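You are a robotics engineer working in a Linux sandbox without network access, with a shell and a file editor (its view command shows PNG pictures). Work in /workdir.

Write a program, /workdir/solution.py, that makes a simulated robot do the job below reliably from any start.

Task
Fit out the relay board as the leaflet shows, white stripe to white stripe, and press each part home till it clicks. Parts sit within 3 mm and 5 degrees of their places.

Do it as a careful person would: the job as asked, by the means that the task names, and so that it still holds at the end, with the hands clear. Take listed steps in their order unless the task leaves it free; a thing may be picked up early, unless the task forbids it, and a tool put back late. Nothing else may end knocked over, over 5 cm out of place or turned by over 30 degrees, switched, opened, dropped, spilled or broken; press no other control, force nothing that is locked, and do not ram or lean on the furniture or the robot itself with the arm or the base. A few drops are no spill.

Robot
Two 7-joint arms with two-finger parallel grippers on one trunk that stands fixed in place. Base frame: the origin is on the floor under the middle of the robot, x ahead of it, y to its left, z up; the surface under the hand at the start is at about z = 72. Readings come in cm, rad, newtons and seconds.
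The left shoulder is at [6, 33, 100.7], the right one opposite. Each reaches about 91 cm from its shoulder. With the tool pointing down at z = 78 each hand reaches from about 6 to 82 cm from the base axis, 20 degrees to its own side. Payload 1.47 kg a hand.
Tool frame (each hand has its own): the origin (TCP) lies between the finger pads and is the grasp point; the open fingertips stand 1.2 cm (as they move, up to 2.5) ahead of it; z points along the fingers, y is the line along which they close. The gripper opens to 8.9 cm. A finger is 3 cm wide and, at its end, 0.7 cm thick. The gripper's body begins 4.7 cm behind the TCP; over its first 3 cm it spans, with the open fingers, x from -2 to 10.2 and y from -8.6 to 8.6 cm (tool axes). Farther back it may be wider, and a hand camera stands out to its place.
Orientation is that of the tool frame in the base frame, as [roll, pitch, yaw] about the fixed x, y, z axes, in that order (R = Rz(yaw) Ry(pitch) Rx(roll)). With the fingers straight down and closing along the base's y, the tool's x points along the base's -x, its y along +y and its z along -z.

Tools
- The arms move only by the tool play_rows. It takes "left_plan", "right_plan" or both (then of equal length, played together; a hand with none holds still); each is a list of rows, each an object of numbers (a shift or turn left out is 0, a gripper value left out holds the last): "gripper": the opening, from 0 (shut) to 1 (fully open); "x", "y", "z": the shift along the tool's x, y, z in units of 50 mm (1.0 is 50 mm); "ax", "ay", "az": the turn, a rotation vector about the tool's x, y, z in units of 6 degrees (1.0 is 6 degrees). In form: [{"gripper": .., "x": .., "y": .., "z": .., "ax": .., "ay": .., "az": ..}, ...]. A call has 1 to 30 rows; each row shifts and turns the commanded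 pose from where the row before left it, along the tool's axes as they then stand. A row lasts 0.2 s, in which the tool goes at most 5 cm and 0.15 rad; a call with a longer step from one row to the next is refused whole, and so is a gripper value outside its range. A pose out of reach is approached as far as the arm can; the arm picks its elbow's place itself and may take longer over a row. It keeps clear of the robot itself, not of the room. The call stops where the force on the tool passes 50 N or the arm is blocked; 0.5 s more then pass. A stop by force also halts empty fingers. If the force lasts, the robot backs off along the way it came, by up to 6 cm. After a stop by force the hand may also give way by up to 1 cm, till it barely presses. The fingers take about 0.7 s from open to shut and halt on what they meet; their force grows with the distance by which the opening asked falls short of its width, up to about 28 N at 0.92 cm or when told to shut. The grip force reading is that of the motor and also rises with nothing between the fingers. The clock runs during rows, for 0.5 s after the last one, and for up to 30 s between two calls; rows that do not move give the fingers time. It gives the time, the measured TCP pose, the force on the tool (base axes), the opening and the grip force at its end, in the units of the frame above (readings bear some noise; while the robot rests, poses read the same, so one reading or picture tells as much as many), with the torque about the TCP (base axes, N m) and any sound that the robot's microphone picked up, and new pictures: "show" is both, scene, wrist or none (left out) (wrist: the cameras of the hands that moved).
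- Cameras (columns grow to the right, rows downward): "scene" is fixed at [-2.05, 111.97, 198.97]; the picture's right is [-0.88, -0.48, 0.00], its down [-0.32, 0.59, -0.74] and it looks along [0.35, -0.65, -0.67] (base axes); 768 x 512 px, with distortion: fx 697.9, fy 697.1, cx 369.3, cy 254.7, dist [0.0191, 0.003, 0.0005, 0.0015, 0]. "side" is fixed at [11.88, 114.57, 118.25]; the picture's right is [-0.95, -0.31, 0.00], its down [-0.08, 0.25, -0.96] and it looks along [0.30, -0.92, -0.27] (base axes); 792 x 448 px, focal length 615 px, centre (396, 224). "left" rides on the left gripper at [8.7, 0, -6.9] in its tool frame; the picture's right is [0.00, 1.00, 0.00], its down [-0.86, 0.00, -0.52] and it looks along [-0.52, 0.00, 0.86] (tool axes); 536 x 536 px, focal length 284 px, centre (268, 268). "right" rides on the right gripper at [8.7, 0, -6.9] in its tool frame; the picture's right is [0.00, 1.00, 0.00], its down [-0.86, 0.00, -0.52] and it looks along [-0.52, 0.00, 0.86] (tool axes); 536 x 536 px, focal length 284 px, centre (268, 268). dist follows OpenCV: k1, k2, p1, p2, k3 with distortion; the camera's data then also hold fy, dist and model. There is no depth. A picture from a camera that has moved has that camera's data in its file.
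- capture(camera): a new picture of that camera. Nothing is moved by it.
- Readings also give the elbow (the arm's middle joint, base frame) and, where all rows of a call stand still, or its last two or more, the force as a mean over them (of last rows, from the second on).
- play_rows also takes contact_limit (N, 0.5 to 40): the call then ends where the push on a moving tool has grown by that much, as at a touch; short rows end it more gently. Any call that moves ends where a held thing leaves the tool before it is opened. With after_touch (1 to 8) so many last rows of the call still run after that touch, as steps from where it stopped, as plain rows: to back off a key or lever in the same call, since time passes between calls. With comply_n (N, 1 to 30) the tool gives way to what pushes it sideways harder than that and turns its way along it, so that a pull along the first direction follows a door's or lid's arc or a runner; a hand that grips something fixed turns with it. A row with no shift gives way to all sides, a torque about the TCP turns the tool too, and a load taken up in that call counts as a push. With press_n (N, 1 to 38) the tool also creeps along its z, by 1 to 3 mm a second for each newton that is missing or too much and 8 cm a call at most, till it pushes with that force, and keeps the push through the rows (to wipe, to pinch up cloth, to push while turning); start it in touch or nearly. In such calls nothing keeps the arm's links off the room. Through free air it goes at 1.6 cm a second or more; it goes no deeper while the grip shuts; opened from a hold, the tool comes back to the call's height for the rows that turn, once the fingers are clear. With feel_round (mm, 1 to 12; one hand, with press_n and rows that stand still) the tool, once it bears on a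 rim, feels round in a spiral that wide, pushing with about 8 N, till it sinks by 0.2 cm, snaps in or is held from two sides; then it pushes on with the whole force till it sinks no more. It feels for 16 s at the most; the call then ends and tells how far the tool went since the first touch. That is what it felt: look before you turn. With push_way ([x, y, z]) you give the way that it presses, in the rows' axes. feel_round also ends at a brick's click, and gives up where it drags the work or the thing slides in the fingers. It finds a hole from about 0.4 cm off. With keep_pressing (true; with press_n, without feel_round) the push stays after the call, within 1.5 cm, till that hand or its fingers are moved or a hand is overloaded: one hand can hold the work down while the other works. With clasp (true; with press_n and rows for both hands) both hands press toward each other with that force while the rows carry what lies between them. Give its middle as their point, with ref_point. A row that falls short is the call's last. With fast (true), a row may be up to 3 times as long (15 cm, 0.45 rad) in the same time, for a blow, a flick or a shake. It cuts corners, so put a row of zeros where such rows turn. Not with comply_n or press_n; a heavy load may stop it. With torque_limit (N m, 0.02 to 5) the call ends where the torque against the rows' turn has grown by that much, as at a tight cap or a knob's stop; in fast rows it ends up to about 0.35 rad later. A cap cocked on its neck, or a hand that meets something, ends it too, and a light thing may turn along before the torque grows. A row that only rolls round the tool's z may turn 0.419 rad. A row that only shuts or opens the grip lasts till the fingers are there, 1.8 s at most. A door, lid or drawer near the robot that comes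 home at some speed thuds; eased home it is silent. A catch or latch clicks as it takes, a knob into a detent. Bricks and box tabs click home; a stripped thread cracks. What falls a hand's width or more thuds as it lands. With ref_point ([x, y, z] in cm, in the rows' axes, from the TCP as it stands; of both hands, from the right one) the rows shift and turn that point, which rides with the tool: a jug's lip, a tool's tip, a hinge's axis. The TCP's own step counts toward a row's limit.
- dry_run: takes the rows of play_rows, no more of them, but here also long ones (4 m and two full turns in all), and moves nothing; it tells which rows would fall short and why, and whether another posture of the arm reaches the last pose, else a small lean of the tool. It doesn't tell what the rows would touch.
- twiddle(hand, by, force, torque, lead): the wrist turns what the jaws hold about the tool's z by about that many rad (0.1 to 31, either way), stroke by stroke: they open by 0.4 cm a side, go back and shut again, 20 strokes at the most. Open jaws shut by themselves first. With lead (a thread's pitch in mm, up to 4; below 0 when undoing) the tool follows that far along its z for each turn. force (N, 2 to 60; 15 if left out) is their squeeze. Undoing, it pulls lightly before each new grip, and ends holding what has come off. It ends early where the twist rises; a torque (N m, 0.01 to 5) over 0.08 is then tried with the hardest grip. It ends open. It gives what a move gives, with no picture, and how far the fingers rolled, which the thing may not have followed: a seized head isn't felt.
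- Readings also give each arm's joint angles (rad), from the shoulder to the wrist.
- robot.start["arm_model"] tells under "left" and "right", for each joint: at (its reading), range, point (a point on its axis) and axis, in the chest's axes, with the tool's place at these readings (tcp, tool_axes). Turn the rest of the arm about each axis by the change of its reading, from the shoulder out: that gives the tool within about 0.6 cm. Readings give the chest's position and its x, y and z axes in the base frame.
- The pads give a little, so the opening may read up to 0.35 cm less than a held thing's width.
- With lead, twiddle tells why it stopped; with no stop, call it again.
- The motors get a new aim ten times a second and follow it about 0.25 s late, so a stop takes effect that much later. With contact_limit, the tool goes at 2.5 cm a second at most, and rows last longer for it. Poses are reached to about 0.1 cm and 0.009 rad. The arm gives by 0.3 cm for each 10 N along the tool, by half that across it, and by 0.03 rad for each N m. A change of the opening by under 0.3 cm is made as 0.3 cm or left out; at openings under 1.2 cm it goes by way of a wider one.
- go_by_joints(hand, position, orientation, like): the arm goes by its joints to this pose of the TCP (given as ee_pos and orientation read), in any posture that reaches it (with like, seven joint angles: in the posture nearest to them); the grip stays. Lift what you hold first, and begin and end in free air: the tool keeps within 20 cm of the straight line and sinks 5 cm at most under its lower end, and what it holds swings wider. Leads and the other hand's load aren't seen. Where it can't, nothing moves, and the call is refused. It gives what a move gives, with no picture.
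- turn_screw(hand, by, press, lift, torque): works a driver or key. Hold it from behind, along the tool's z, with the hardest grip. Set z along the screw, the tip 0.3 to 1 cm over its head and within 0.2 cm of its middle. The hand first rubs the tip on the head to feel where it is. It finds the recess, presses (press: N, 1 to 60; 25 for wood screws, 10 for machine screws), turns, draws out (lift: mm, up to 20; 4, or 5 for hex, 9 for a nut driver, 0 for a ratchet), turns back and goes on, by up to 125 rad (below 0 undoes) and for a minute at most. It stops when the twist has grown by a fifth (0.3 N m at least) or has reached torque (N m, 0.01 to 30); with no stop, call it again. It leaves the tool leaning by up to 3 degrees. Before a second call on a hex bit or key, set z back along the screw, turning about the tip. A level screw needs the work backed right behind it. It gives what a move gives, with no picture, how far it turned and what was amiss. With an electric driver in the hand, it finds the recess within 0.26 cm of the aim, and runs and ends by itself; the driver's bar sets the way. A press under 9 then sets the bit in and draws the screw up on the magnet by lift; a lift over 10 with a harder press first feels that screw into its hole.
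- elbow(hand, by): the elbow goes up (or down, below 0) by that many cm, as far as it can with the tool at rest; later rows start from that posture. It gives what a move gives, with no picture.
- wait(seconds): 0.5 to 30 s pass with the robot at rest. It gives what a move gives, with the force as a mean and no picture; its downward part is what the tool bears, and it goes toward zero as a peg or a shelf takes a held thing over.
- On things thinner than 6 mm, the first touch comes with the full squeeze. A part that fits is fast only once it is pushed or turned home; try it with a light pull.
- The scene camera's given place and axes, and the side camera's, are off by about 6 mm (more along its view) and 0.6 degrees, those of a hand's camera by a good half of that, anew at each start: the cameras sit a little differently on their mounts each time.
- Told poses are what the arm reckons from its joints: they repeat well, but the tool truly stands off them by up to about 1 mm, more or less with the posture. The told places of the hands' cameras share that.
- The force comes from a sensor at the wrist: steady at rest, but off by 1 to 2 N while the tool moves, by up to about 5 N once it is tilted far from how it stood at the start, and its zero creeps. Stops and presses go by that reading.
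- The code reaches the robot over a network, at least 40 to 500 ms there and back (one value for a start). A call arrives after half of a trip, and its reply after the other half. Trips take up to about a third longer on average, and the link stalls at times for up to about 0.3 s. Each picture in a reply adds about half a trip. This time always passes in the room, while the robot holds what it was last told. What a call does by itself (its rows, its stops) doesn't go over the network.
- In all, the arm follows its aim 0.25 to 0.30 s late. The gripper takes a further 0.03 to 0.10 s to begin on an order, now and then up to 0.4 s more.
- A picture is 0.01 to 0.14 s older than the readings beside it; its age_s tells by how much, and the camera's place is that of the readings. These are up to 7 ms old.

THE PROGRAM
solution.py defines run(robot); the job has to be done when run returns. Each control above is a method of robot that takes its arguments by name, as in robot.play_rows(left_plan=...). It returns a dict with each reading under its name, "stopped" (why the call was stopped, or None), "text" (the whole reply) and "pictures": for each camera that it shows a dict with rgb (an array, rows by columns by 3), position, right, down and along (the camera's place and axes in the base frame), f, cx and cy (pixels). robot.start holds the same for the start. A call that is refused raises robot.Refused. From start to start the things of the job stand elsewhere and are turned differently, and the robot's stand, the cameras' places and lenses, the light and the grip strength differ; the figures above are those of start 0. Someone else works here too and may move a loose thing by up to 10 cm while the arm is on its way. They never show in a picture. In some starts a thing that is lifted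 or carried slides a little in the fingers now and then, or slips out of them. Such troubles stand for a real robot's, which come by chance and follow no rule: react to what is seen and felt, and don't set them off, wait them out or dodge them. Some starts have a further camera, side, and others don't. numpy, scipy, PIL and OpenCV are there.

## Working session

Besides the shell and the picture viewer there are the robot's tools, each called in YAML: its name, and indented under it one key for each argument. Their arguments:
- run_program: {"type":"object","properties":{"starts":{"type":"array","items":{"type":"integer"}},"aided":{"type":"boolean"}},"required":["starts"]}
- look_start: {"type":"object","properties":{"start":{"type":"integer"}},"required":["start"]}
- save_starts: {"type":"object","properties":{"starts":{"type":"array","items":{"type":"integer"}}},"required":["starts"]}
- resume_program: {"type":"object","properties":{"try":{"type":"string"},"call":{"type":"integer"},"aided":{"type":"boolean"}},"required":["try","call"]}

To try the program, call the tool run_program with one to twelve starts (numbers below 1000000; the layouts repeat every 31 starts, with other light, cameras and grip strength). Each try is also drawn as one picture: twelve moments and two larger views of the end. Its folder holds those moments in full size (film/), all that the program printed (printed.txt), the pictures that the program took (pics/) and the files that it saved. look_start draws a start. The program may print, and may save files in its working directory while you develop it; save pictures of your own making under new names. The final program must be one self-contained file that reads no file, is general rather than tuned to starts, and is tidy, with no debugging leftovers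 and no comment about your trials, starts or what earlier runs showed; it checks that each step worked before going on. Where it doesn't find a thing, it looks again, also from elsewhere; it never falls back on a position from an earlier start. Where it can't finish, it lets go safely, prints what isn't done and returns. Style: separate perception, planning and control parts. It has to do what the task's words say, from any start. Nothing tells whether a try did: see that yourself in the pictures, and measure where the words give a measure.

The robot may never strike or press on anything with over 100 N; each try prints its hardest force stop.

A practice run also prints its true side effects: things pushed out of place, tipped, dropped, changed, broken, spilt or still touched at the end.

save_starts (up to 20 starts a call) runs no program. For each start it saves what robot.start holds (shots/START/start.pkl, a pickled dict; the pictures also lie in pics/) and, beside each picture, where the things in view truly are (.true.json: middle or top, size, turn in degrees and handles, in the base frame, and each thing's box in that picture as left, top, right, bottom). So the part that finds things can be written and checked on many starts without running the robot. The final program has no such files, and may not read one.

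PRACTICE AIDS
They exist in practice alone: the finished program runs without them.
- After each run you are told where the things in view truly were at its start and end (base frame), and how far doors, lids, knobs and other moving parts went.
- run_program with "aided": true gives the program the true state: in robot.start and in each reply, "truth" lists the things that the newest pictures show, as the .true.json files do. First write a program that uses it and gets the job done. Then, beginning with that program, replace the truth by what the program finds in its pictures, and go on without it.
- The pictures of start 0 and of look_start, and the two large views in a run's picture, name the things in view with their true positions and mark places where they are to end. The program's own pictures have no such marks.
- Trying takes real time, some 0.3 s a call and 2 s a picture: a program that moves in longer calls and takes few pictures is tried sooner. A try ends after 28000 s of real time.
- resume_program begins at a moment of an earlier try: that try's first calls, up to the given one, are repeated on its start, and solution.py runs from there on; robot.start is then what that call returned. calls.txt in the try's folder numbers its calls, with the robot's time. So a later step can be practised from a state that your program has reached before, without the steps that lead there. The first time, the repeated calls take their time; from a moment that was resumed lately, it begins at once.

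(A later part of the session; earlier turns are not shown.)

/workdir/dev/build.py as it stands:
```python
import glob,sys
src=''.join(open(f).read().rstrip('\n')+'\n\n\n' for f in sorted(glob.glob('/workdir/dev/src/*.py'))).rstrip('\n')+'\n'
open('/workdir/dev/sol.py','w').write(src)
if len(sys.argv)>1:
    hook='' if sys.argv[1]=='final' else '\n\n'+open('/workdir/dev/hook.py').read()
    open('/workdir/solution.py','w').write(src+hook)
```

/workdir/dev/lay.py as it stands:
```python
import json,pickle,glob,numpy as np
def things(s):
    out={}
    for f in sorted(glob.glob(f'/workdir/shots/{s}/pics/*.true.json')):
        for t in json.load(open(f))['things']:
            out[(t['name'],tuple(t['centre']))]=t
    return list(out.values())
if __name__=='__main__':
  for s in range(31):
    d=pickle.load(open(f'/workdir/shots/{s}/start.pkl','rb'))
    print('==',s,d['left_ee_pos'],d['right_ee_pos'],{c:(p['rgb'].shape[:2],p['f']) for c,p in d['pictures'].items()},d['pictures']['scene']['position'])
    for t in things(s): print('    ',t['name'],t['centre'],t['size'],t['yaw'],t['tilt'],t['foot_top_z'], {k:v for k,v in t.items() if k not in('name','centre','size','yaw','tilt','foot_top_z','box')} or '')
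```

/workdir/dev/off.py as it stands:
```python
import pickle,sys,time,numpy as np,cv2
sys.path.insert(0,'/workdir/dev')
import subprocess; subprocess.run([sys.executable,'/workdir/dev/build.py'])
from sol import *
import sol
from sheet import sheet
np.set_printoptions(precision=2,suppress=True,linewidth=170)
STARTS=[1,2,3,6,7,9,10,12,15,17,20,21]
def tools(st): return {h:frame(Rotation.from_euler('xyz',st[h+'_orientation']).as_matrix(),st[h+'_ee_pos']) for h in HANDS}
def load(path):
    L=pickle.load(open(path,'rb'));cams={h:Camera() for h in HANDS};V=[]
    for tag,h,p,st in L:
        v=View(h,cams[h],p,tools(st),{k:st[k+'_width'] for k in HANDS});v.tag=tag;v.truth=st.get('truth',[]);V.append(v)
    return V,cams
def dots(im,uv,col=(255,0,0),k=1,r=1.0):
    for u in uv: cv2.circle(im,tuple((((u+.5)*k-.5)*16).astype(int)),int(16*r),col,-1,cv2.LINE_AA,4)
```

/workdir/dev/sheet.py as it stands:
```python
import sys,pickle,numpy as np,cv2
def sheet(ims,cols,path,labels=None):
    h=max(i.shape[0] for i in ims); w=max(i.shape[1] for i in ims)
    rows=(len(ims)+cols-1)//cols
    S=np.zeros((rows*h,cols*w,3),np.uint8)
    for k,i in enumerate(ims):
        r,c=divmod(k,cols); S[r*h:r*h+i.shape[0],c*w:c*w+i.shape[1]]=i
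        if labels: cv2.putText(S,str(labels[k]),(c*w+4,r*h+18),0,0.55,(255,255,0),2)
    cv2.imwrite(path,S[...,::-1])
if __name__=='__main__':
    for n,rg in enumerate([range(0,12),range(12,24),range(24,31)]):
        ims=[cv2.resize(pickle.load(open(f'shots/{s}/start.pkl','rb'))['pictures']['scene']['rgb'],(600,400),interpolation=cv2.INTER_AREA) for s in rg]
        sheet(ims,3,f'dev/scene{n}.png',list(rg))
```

View /workdir/start0/pics/000_scene.png

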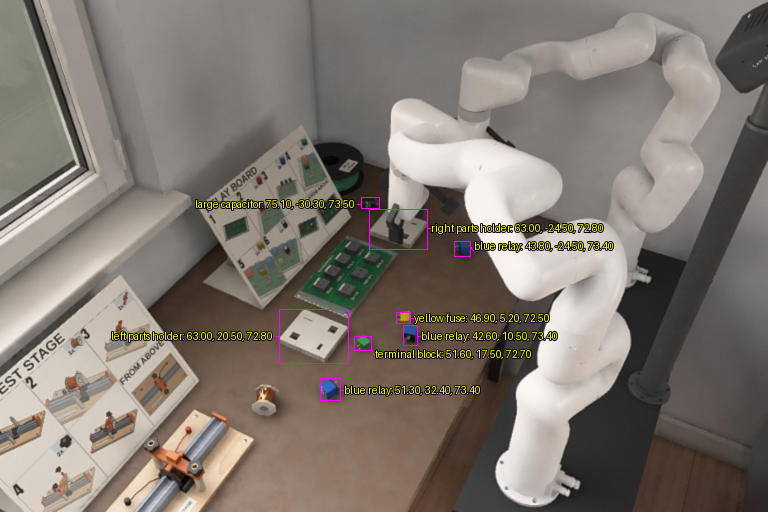

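View /workdir/dev/scene0.png

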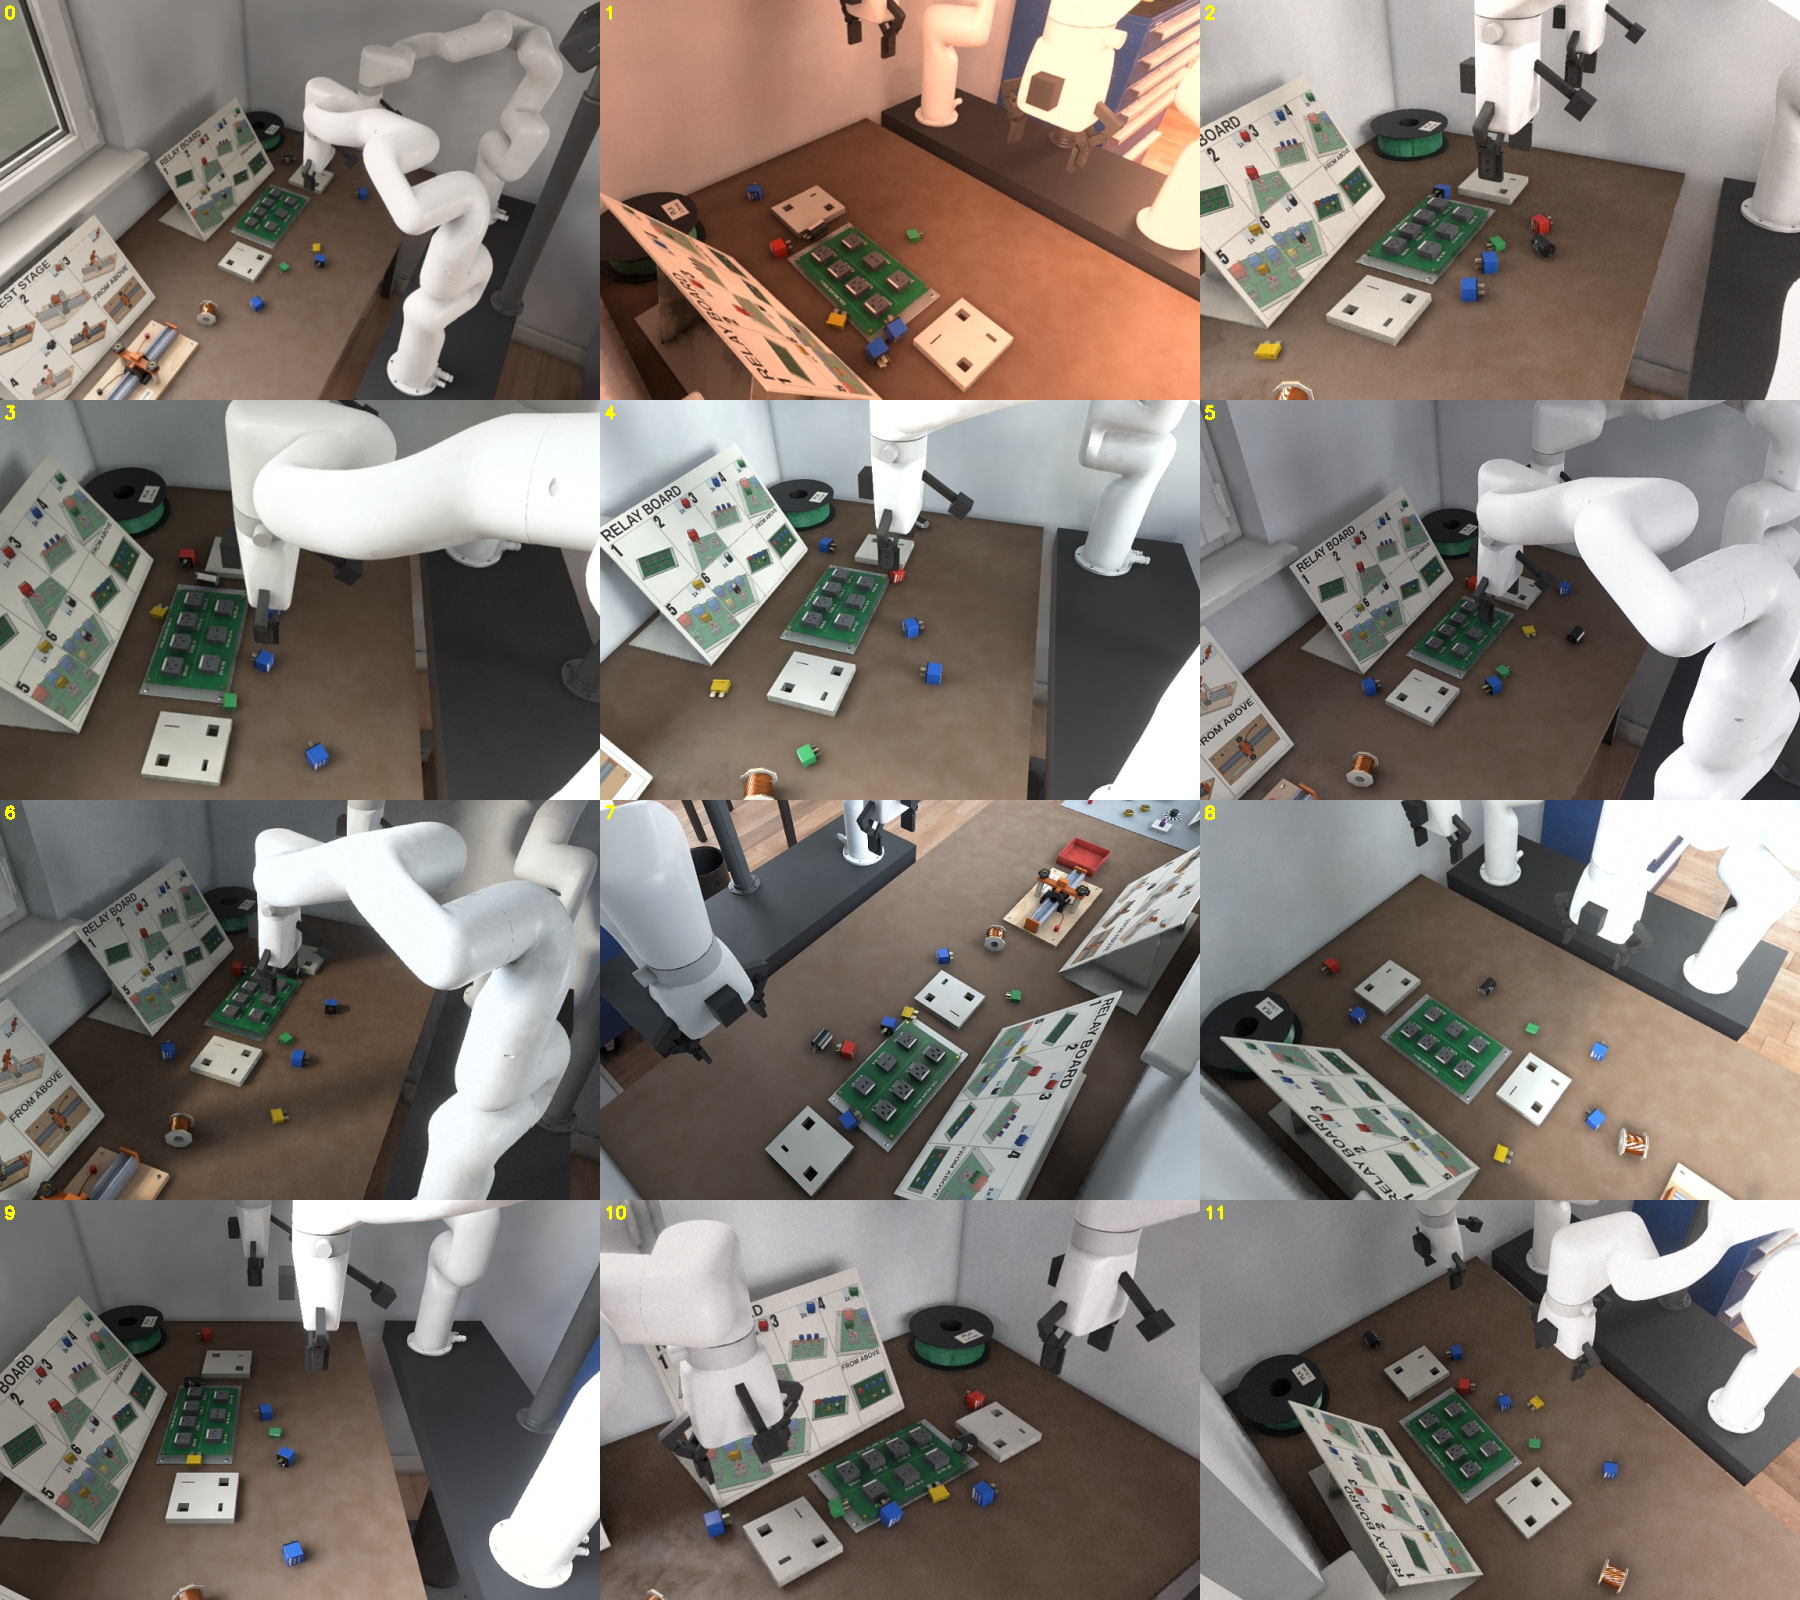

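```bash
cd /workdir; python - <<'E'
import sys; sys.path.insert(0,'dev')
from lay import *
for s in range(31):
    T=things(s)
    H=[t for t in T if 'holder' in t['name']]
    b=(H[0]['centre'][0]+3.3,H[0]['centre'][1]+(22.5 if 'right' in H[0]['name'] else -22.5))
    print(s,'B(%.0f,%.0f)'%b,' | '.join('%s %.0f,%.0f,%.1f y%d t%d'%(t['name'][:3],t['centre'][0]-b[0],t['centre'][1]-b[1],t['centre'][2],t['yaw'],t['tilt']) for t in T if 'holder' not in t['name']))
print(set(t['name'] for t in things(0)))
E
```

```text
0 B(66,-2) red -3,-35,73.4 y-24 t90 | blu -15,34,73.4 y69 t90 | blu -24,12,73.4 y-76 t90 | blu -22,-22,73.4 y-148 t90 | ter -15,20,72.7 y-21 t90 | yel -19,7,72.5 y-64 t86 | lar 9,-28,73.5 y-149 t90
1 B(61,-2) red 8,-16,73.4 y-8 t90 | blu 4,13,73.9 y90 t106 | blu 9,15,73.5 y82 t80 | blu 2,-36,73.4 y52 t90 | ter -15,-0,72.7 y65 t90 | yel 9,5,72.8 y121 t94 | lar 0,-15,73.5 y-84 t90 | new -5,44,74.5 y-65 t0
2 B(66,-2) red -19,-11,73.4 y57 t90 | blu -15,13,73.4 y27 t90 | blu 5,-13,73.9 y-90 t97 | blu -14,6,73.4 y-149 t90 | ter -13,-1,72.7 y-37 t90 | yel 7,36,72.5 y-157 t86 | lar -22,-3,73.5 y141 t90 | new -5,44,74.5 y-65 t0
3 B(61,-2) red 8,-20,73.4 y-85 t90 | blu -13,4,73.4 y161 t90 | blu -24,21,73.4 y126 t90 | blu -12,-8,73.4 y148 t90 | ter -8,14,73.1 y-79 t103 | yel 10,-6,72.5 y166 t86 | lar 2,-15,73.5 y-98 t90 | new -5,44,74.5 y-65 t0
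4 B(61,-2) red -9,-13,73.7 y179 t96 | blu -23,15,73.4 y-174 t90 | blu -18,4,73.4 y37 t90 | blu 11,-20,73.4 y-10 t90 | ter -9,36,72.7 y137 t90 | yel 12,28,72.5 y14 t86 | lar -8,-39,73.5 y-34 t90 | new -5,44,74.5 y-65 t0 | fil 26,-36,75.2 y-90 t0
5 B(66,-2) red 9,-18,73.4 y-175 t90 | blu 8,26,73.4 y59 t90 | blu -15,13,73.4 y-117 t90 | blu -15,-30,73.4 y113 t90 | ter -15,6,72.7 y160 t90 | yel -14,-9,72.5 y45 t86 | lar -25,-12,73.5 y84 t90 | new -5,44,74.5 y-65 t0
6 B(61,-12) red 10,-10,73.4 y19 t90 | blu 10,25,73.4 y121 t90 | blu -19,16,73.4 y9 t90 | blu -19,-4,73.4 y-74 t90 | ter -13,11,72.7 y-26 t90 | yel -21,32,72.5 y126 t86 | lar -4,-14,73.9 y-78 t99 | new -5,44,74.5 y-65 t0
7 B(61,-17) red -12,-3,73.4 y23 t90 | blu -12,32,73.4 y-132 t90 | blu -9,7,73.7 y180 t93 | blu -1,-13,73.9 y-90 t104 | ter 8,33,72.7 y118 t90 | yel -8,13,72.9 y-72 t101 | lar -18,-5,73.5 y-82 t90 | new -5,44,74.5 y-65 t0
8 B(61,-7) red 2,-39,73.4 y179 t90 | blu -5,36,73.4 y79 t90 | blu -20,29,73.4 y6 t90 | blu 8,-22,73.4 y98 t90 | ter -16,14,72.7 y104 t90 | yel 12,26,72.5 y18 t86 | lar -19,-2,73.5 y-179 t90 | new -5,44,74.5 y-65 t0
9 B(66,-2) red 5,-37,73.4 y-158 t90 | blu -19,13,73.4 y-121 t90 | blu -20,34,73.4 y109 t90 | blu -14,-2,73.4 y-168 t90 | ter -17,4,72.7 y172 t90 | yel 0,13,73.0 y179 t100 | lar 4,-13,73.9 y-177 t90 | new -5,44,74.5 y-65 t0
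10 B(61,-7) red 6,-25,73.4 y-179 t90 | blu -8,7,73.8 y-178 t104 | blu 6,31,73.4 y79 t90 | blu -14,-9,73.4 y87 t90 | ter -2,13,73.3 y163 t108 | yel -9,-2,72.9 y-100 t102 | lar -3,-15,73.7 y-139 t80 | new -5,44,74.5 y-65 t0 | lea 21,9,85.3 y-85 t0
11 B(61,-2) red -10,-11,73.4 y-42 t90 | blu -22,27,73.4 y45 t90 | blu -15,-2,73.4 y73 t90 | blu -14,-21,73.4 y155 t90 | ter -13,11,72.7 y134 t90 | yel -20,3,72.5 y-93 t86 | lar 0,-38,73.5 y88 t90
12 B(66,-2) red 3,-13,73.8 y-69 t90 | blu -24,22,73.4 y-91 t90 | blu -22,8,73.4 y-114 t90 | blu -10,5,73.4 y75 t90 | ter -16,21,72.7 y-9 t90 | yel -15,15,72.5 y-32 t86 | lar -16,-5,73.5 y94 t90 | new -5,44,74.5 y-65 t0
13 B(61,-12) red -18,-16,73.4 y71 t90 | blu 6,30,73.4 y76 t90 | blu -17,34,73.4 y-31 t90 | blu 8,-22,73.4 y-130 t90 | ter -21,19,72.7 y-77 t90 | yel 13,15,72.5 y-126 t86 | lar -14,5,73.5 y-107 t90 | new -5,44,74.5 y-65 t0 | sta -5,67,80.3 y-90 t0
14 B(61,-7) red 11,-30,73.4 y171 t90 | blu -15,33,73.4 y-124 t90 | blu 10,17,73.4 y-72 t90 | blu 12,-23,73.4 y-164 t90 | ter -18,16,72.7 y104 t90 | yel -1,33,72.5 y-2 t86 | lar -20,-6,73.5 y-173 t90 | new -5,44,74.5 y-65 t0
15 B(66,-2) red -12,-35,73.4 y-163 t90 | blu -16,9,73.4 y165 t90 | blu -9,3,73.4 y173 t90 | blu -13,-7,73.4 y-13 t90 | ter -13,27,72.7 y176 t90 | yel 10,17,72.5 y-127 t86 | lar 12,-15,73.5 y-39 t90 | new -5,44,74.5 y-65 t0 | lea 24,3,85.3 y-94 t0
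16 B(61,-7) red -24,-3,73.4 y80 t90 | blu -14,10,73.4 y3 t90 | blu 7,22,73.4 y157 t90 | blu -3,-32,73.4 y-149 t90 | ter -26,13,72.7 y-168 t90 | yel -9,1,72.7 y-155 t92 | lar -24,-21,73.5 y-118 t90 | new -5,44,74.5 y-65 t0
17 B(61,-2) red 16,-17,73.4 y-15 t90 | blu 9,27,73.4 y85 t90 | blu -15,6,73.4 y-114 t90 | blu 11,-26,73.4 y166 t90 | ter -15,14,72.7 y109 t90 | yel -12,-7,72.5 y-105 t86 | lar -14,-13,73.5 y-106 t90 | new -5,44,74.5 y-65 t0 | lea 25,10,85.3 y-87 t0
18 B(61,-2) red -2,-13,73.8 y-123 t90 | blu -21,14,73.4 y132 t90 | blu -15,6,73.4 y-175 t90 | blu 2,-34,73.4 y154 t90 | ter -13,-4,72.7 y-145 t90 | yel -1,13,73.0 y-177 t100 | lar -15,-24,73.5 y-53 t90 | lea 21,4,85.3 y-89 t0 | new -5,44,74.5 y-65 t0
19 B(61,-7) red -14,-23,73.4 y-26 t90 | blu -15,15,73.4 y-71 t90 | blu -0,-13,73.9 y-90 t101 | blu 11,-21,73.4 y-5 t90 | ter -9,4,73.0 y-155 t93 | yel -23,19,72.5 y81 t86 | lar -20,5,73.5 y-94 t90 | new -5,44,74.5 y-65 t0 | lea 24,5,85.3 y-87 t0
20 B(61,-12) red -19,-33,73.4 y180 t90 | blu 9,21,73.4 y-60 t90 | blu 10,9,73.6 y-3 t90 | blu -2,-13,73.9 y-90 t107 | ter -22,1,72.7 y179 t90 | yel -16,-10,72.5 y17 t86 | lar -17,-25,73.5 y-107 t90 | new -5,44,74.5 y-65 t0 | lea 25,9,85.3 y-86 t0
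21 B(66,-7) red 6,-14,73.8 y-93 t93 | blu -15,9,73.4 y78 t90 | blu -18,-2,73.4 y53 t90 | blu -14,-9,73.4 y163 t90 | ter 7,21,72.7 y110 t90 | yel -15,14,72.5 y-169 t86 | lar 6,-36,73.5 y119 t90 | new -5,44,74.5 y-65 t0
22 B(66,-7) red -17,-20,73.4 y155 t90 | blu -15,16,73.4 y131 t90 | blu 1,36,73.4 y-169 t90 | blu -15,-6,73.4 y-45 t90 | ter 7,15,72.7 y-151 t90 | yel -13,0,72.5 y-96 t86 | lar 8,-16,73.5 y114 t90 | new -5,44,74.5 y-65 t0
23 B(61,-7) red -15,-17,73.4 y0 t90 | blu -7,34,73.4 y-146 t90 | blu -18,-10,73.4 y91 t90 | blu -1,-33,73.4 y-54 t90 | ter 17,28,72.7 y26 t90 | yel -22,-0,72.5 y60 t86 | lar -15,5,73.5 y-25 t90 | new -5,44,74.5 y-65 t0
24 B(66,-2) red 4,-13,73.9 y-90 t97 | blu -10,-1,73.4 y102 t90 | blu -9,9,73.6 y174 t90 | blu 7,-19,73.4 y-132 t90 | ter -18,8,72.7 y154 t90 | yel -6,33,72.5 y120 t86 | lar -18,-0,73.5 y-46 t90 | new -5,44,74.5 y-65 t0
25 B(61,-2) red -19,-21,73.4 y-172 t90 | blu -10,11,73.5 y161 t80 | blu -12,38,73.4 y179 t90 | blu -21,-1,73.4 y-118 t90 | ter -15,-13,72.7 y145 t90 | yel -10,-5,72.5 y6 t86 | lar -12,-10,73.5 y169 t90
26 B(66,-2) red 7,-18,73.4 y57 t90 | blu 10,20,73.4 y-138 t90 | blu -27,21,73.4 y-125 t90 | blu -8,-7,73.8 y-178 t104 | ter -15,13,72.7 y54 t90 | yel 6,14,72.8 y117 t91 | lar -28,-13,73.5 y14 t90 | new -5,44,74.5 y-65 t0
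27 B(61,-2) red -2,-36,73.4 y37 t90 | blu 8,24,73.4 y-93 t90 | blu -9,9,73.6 y-179 t91 | blu -16,8,73.4 y92 t90 | ter -3,14,73.0 y59 t83 | yel 7,17,72.5 y119 t86 | lar -12,-8,73.5 y-79 t90 | new -5,44,74.5 y-65 t0
28 B(66,-2) red -17,-4,73.4 y-8 t90 | blu -17,18,73.4 y-176 t90 | blu -12,3,73.4 y117 t90 | blu -12,-12,73.4 y30 t90 | ter 7,22,72.7 y64 t90 | yel 9,14,72.8 y129 t98 | lar -5,-15,73.6 y-115 t83 | new -5,44,74.5 y-65 t0 | lea 24,3,85.3 y-93 t0
29 B(61,-7) red -10,-34,73.4 y-136 t90 | blu -26,7,73.4 y-174 t90 | blu 6,23,73.4 y136 t90 | blu -18,-5,73.4 y-2 t90 | ter -3,14,73.1 y56 t90 | yel -15,27,72.5 y69 t86 | lar 11,-28,73.5 y-70 t90 | new -5,44,74.5 y-65 t0 | lea 22,2,85.3 y-94 t0
30 B(61,-12) red -9,-2,73.8 y157 t102 | blu -14,4,73.4 y112 t90 | blu 9,-13,73.7 y0 t93 | blu -15,-18,73.4 y170 t90 | ter 10,28,72.7 y-100 t90 | yel -11,32,72.5 y-126 t86 | lar 12,1,73.5 y-4 t90 | new -5,44,74.5 y-65 t0
{'left parts holder', 'large capacitor', 'yellow fuse', 'red relay', 'terminal block', 'blue relay', 'right parts holder'}
```

```bash
cd /workdir; cat > dev/t5.py <<'E'
from off import *
ims=[];lab=[]
for s in (1,6,10,17):
    V,c=load(f'/workdir/runs/008_start{s}/log.pkl')
    sv=[v for v in V if v.tag=='survey']
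    for i in (0,2,5,6):
        ims.append(cv2.resize(sv[i].raw,(450,450),interpolation=cv2.INTER_AREA));lab.append(f'{s} {sv[i].hand} {i}')
sheet(ims,4,'/workdir/dev/a.png',lab)
E
cd dev; python t5.py
```

```text
(no output)
```

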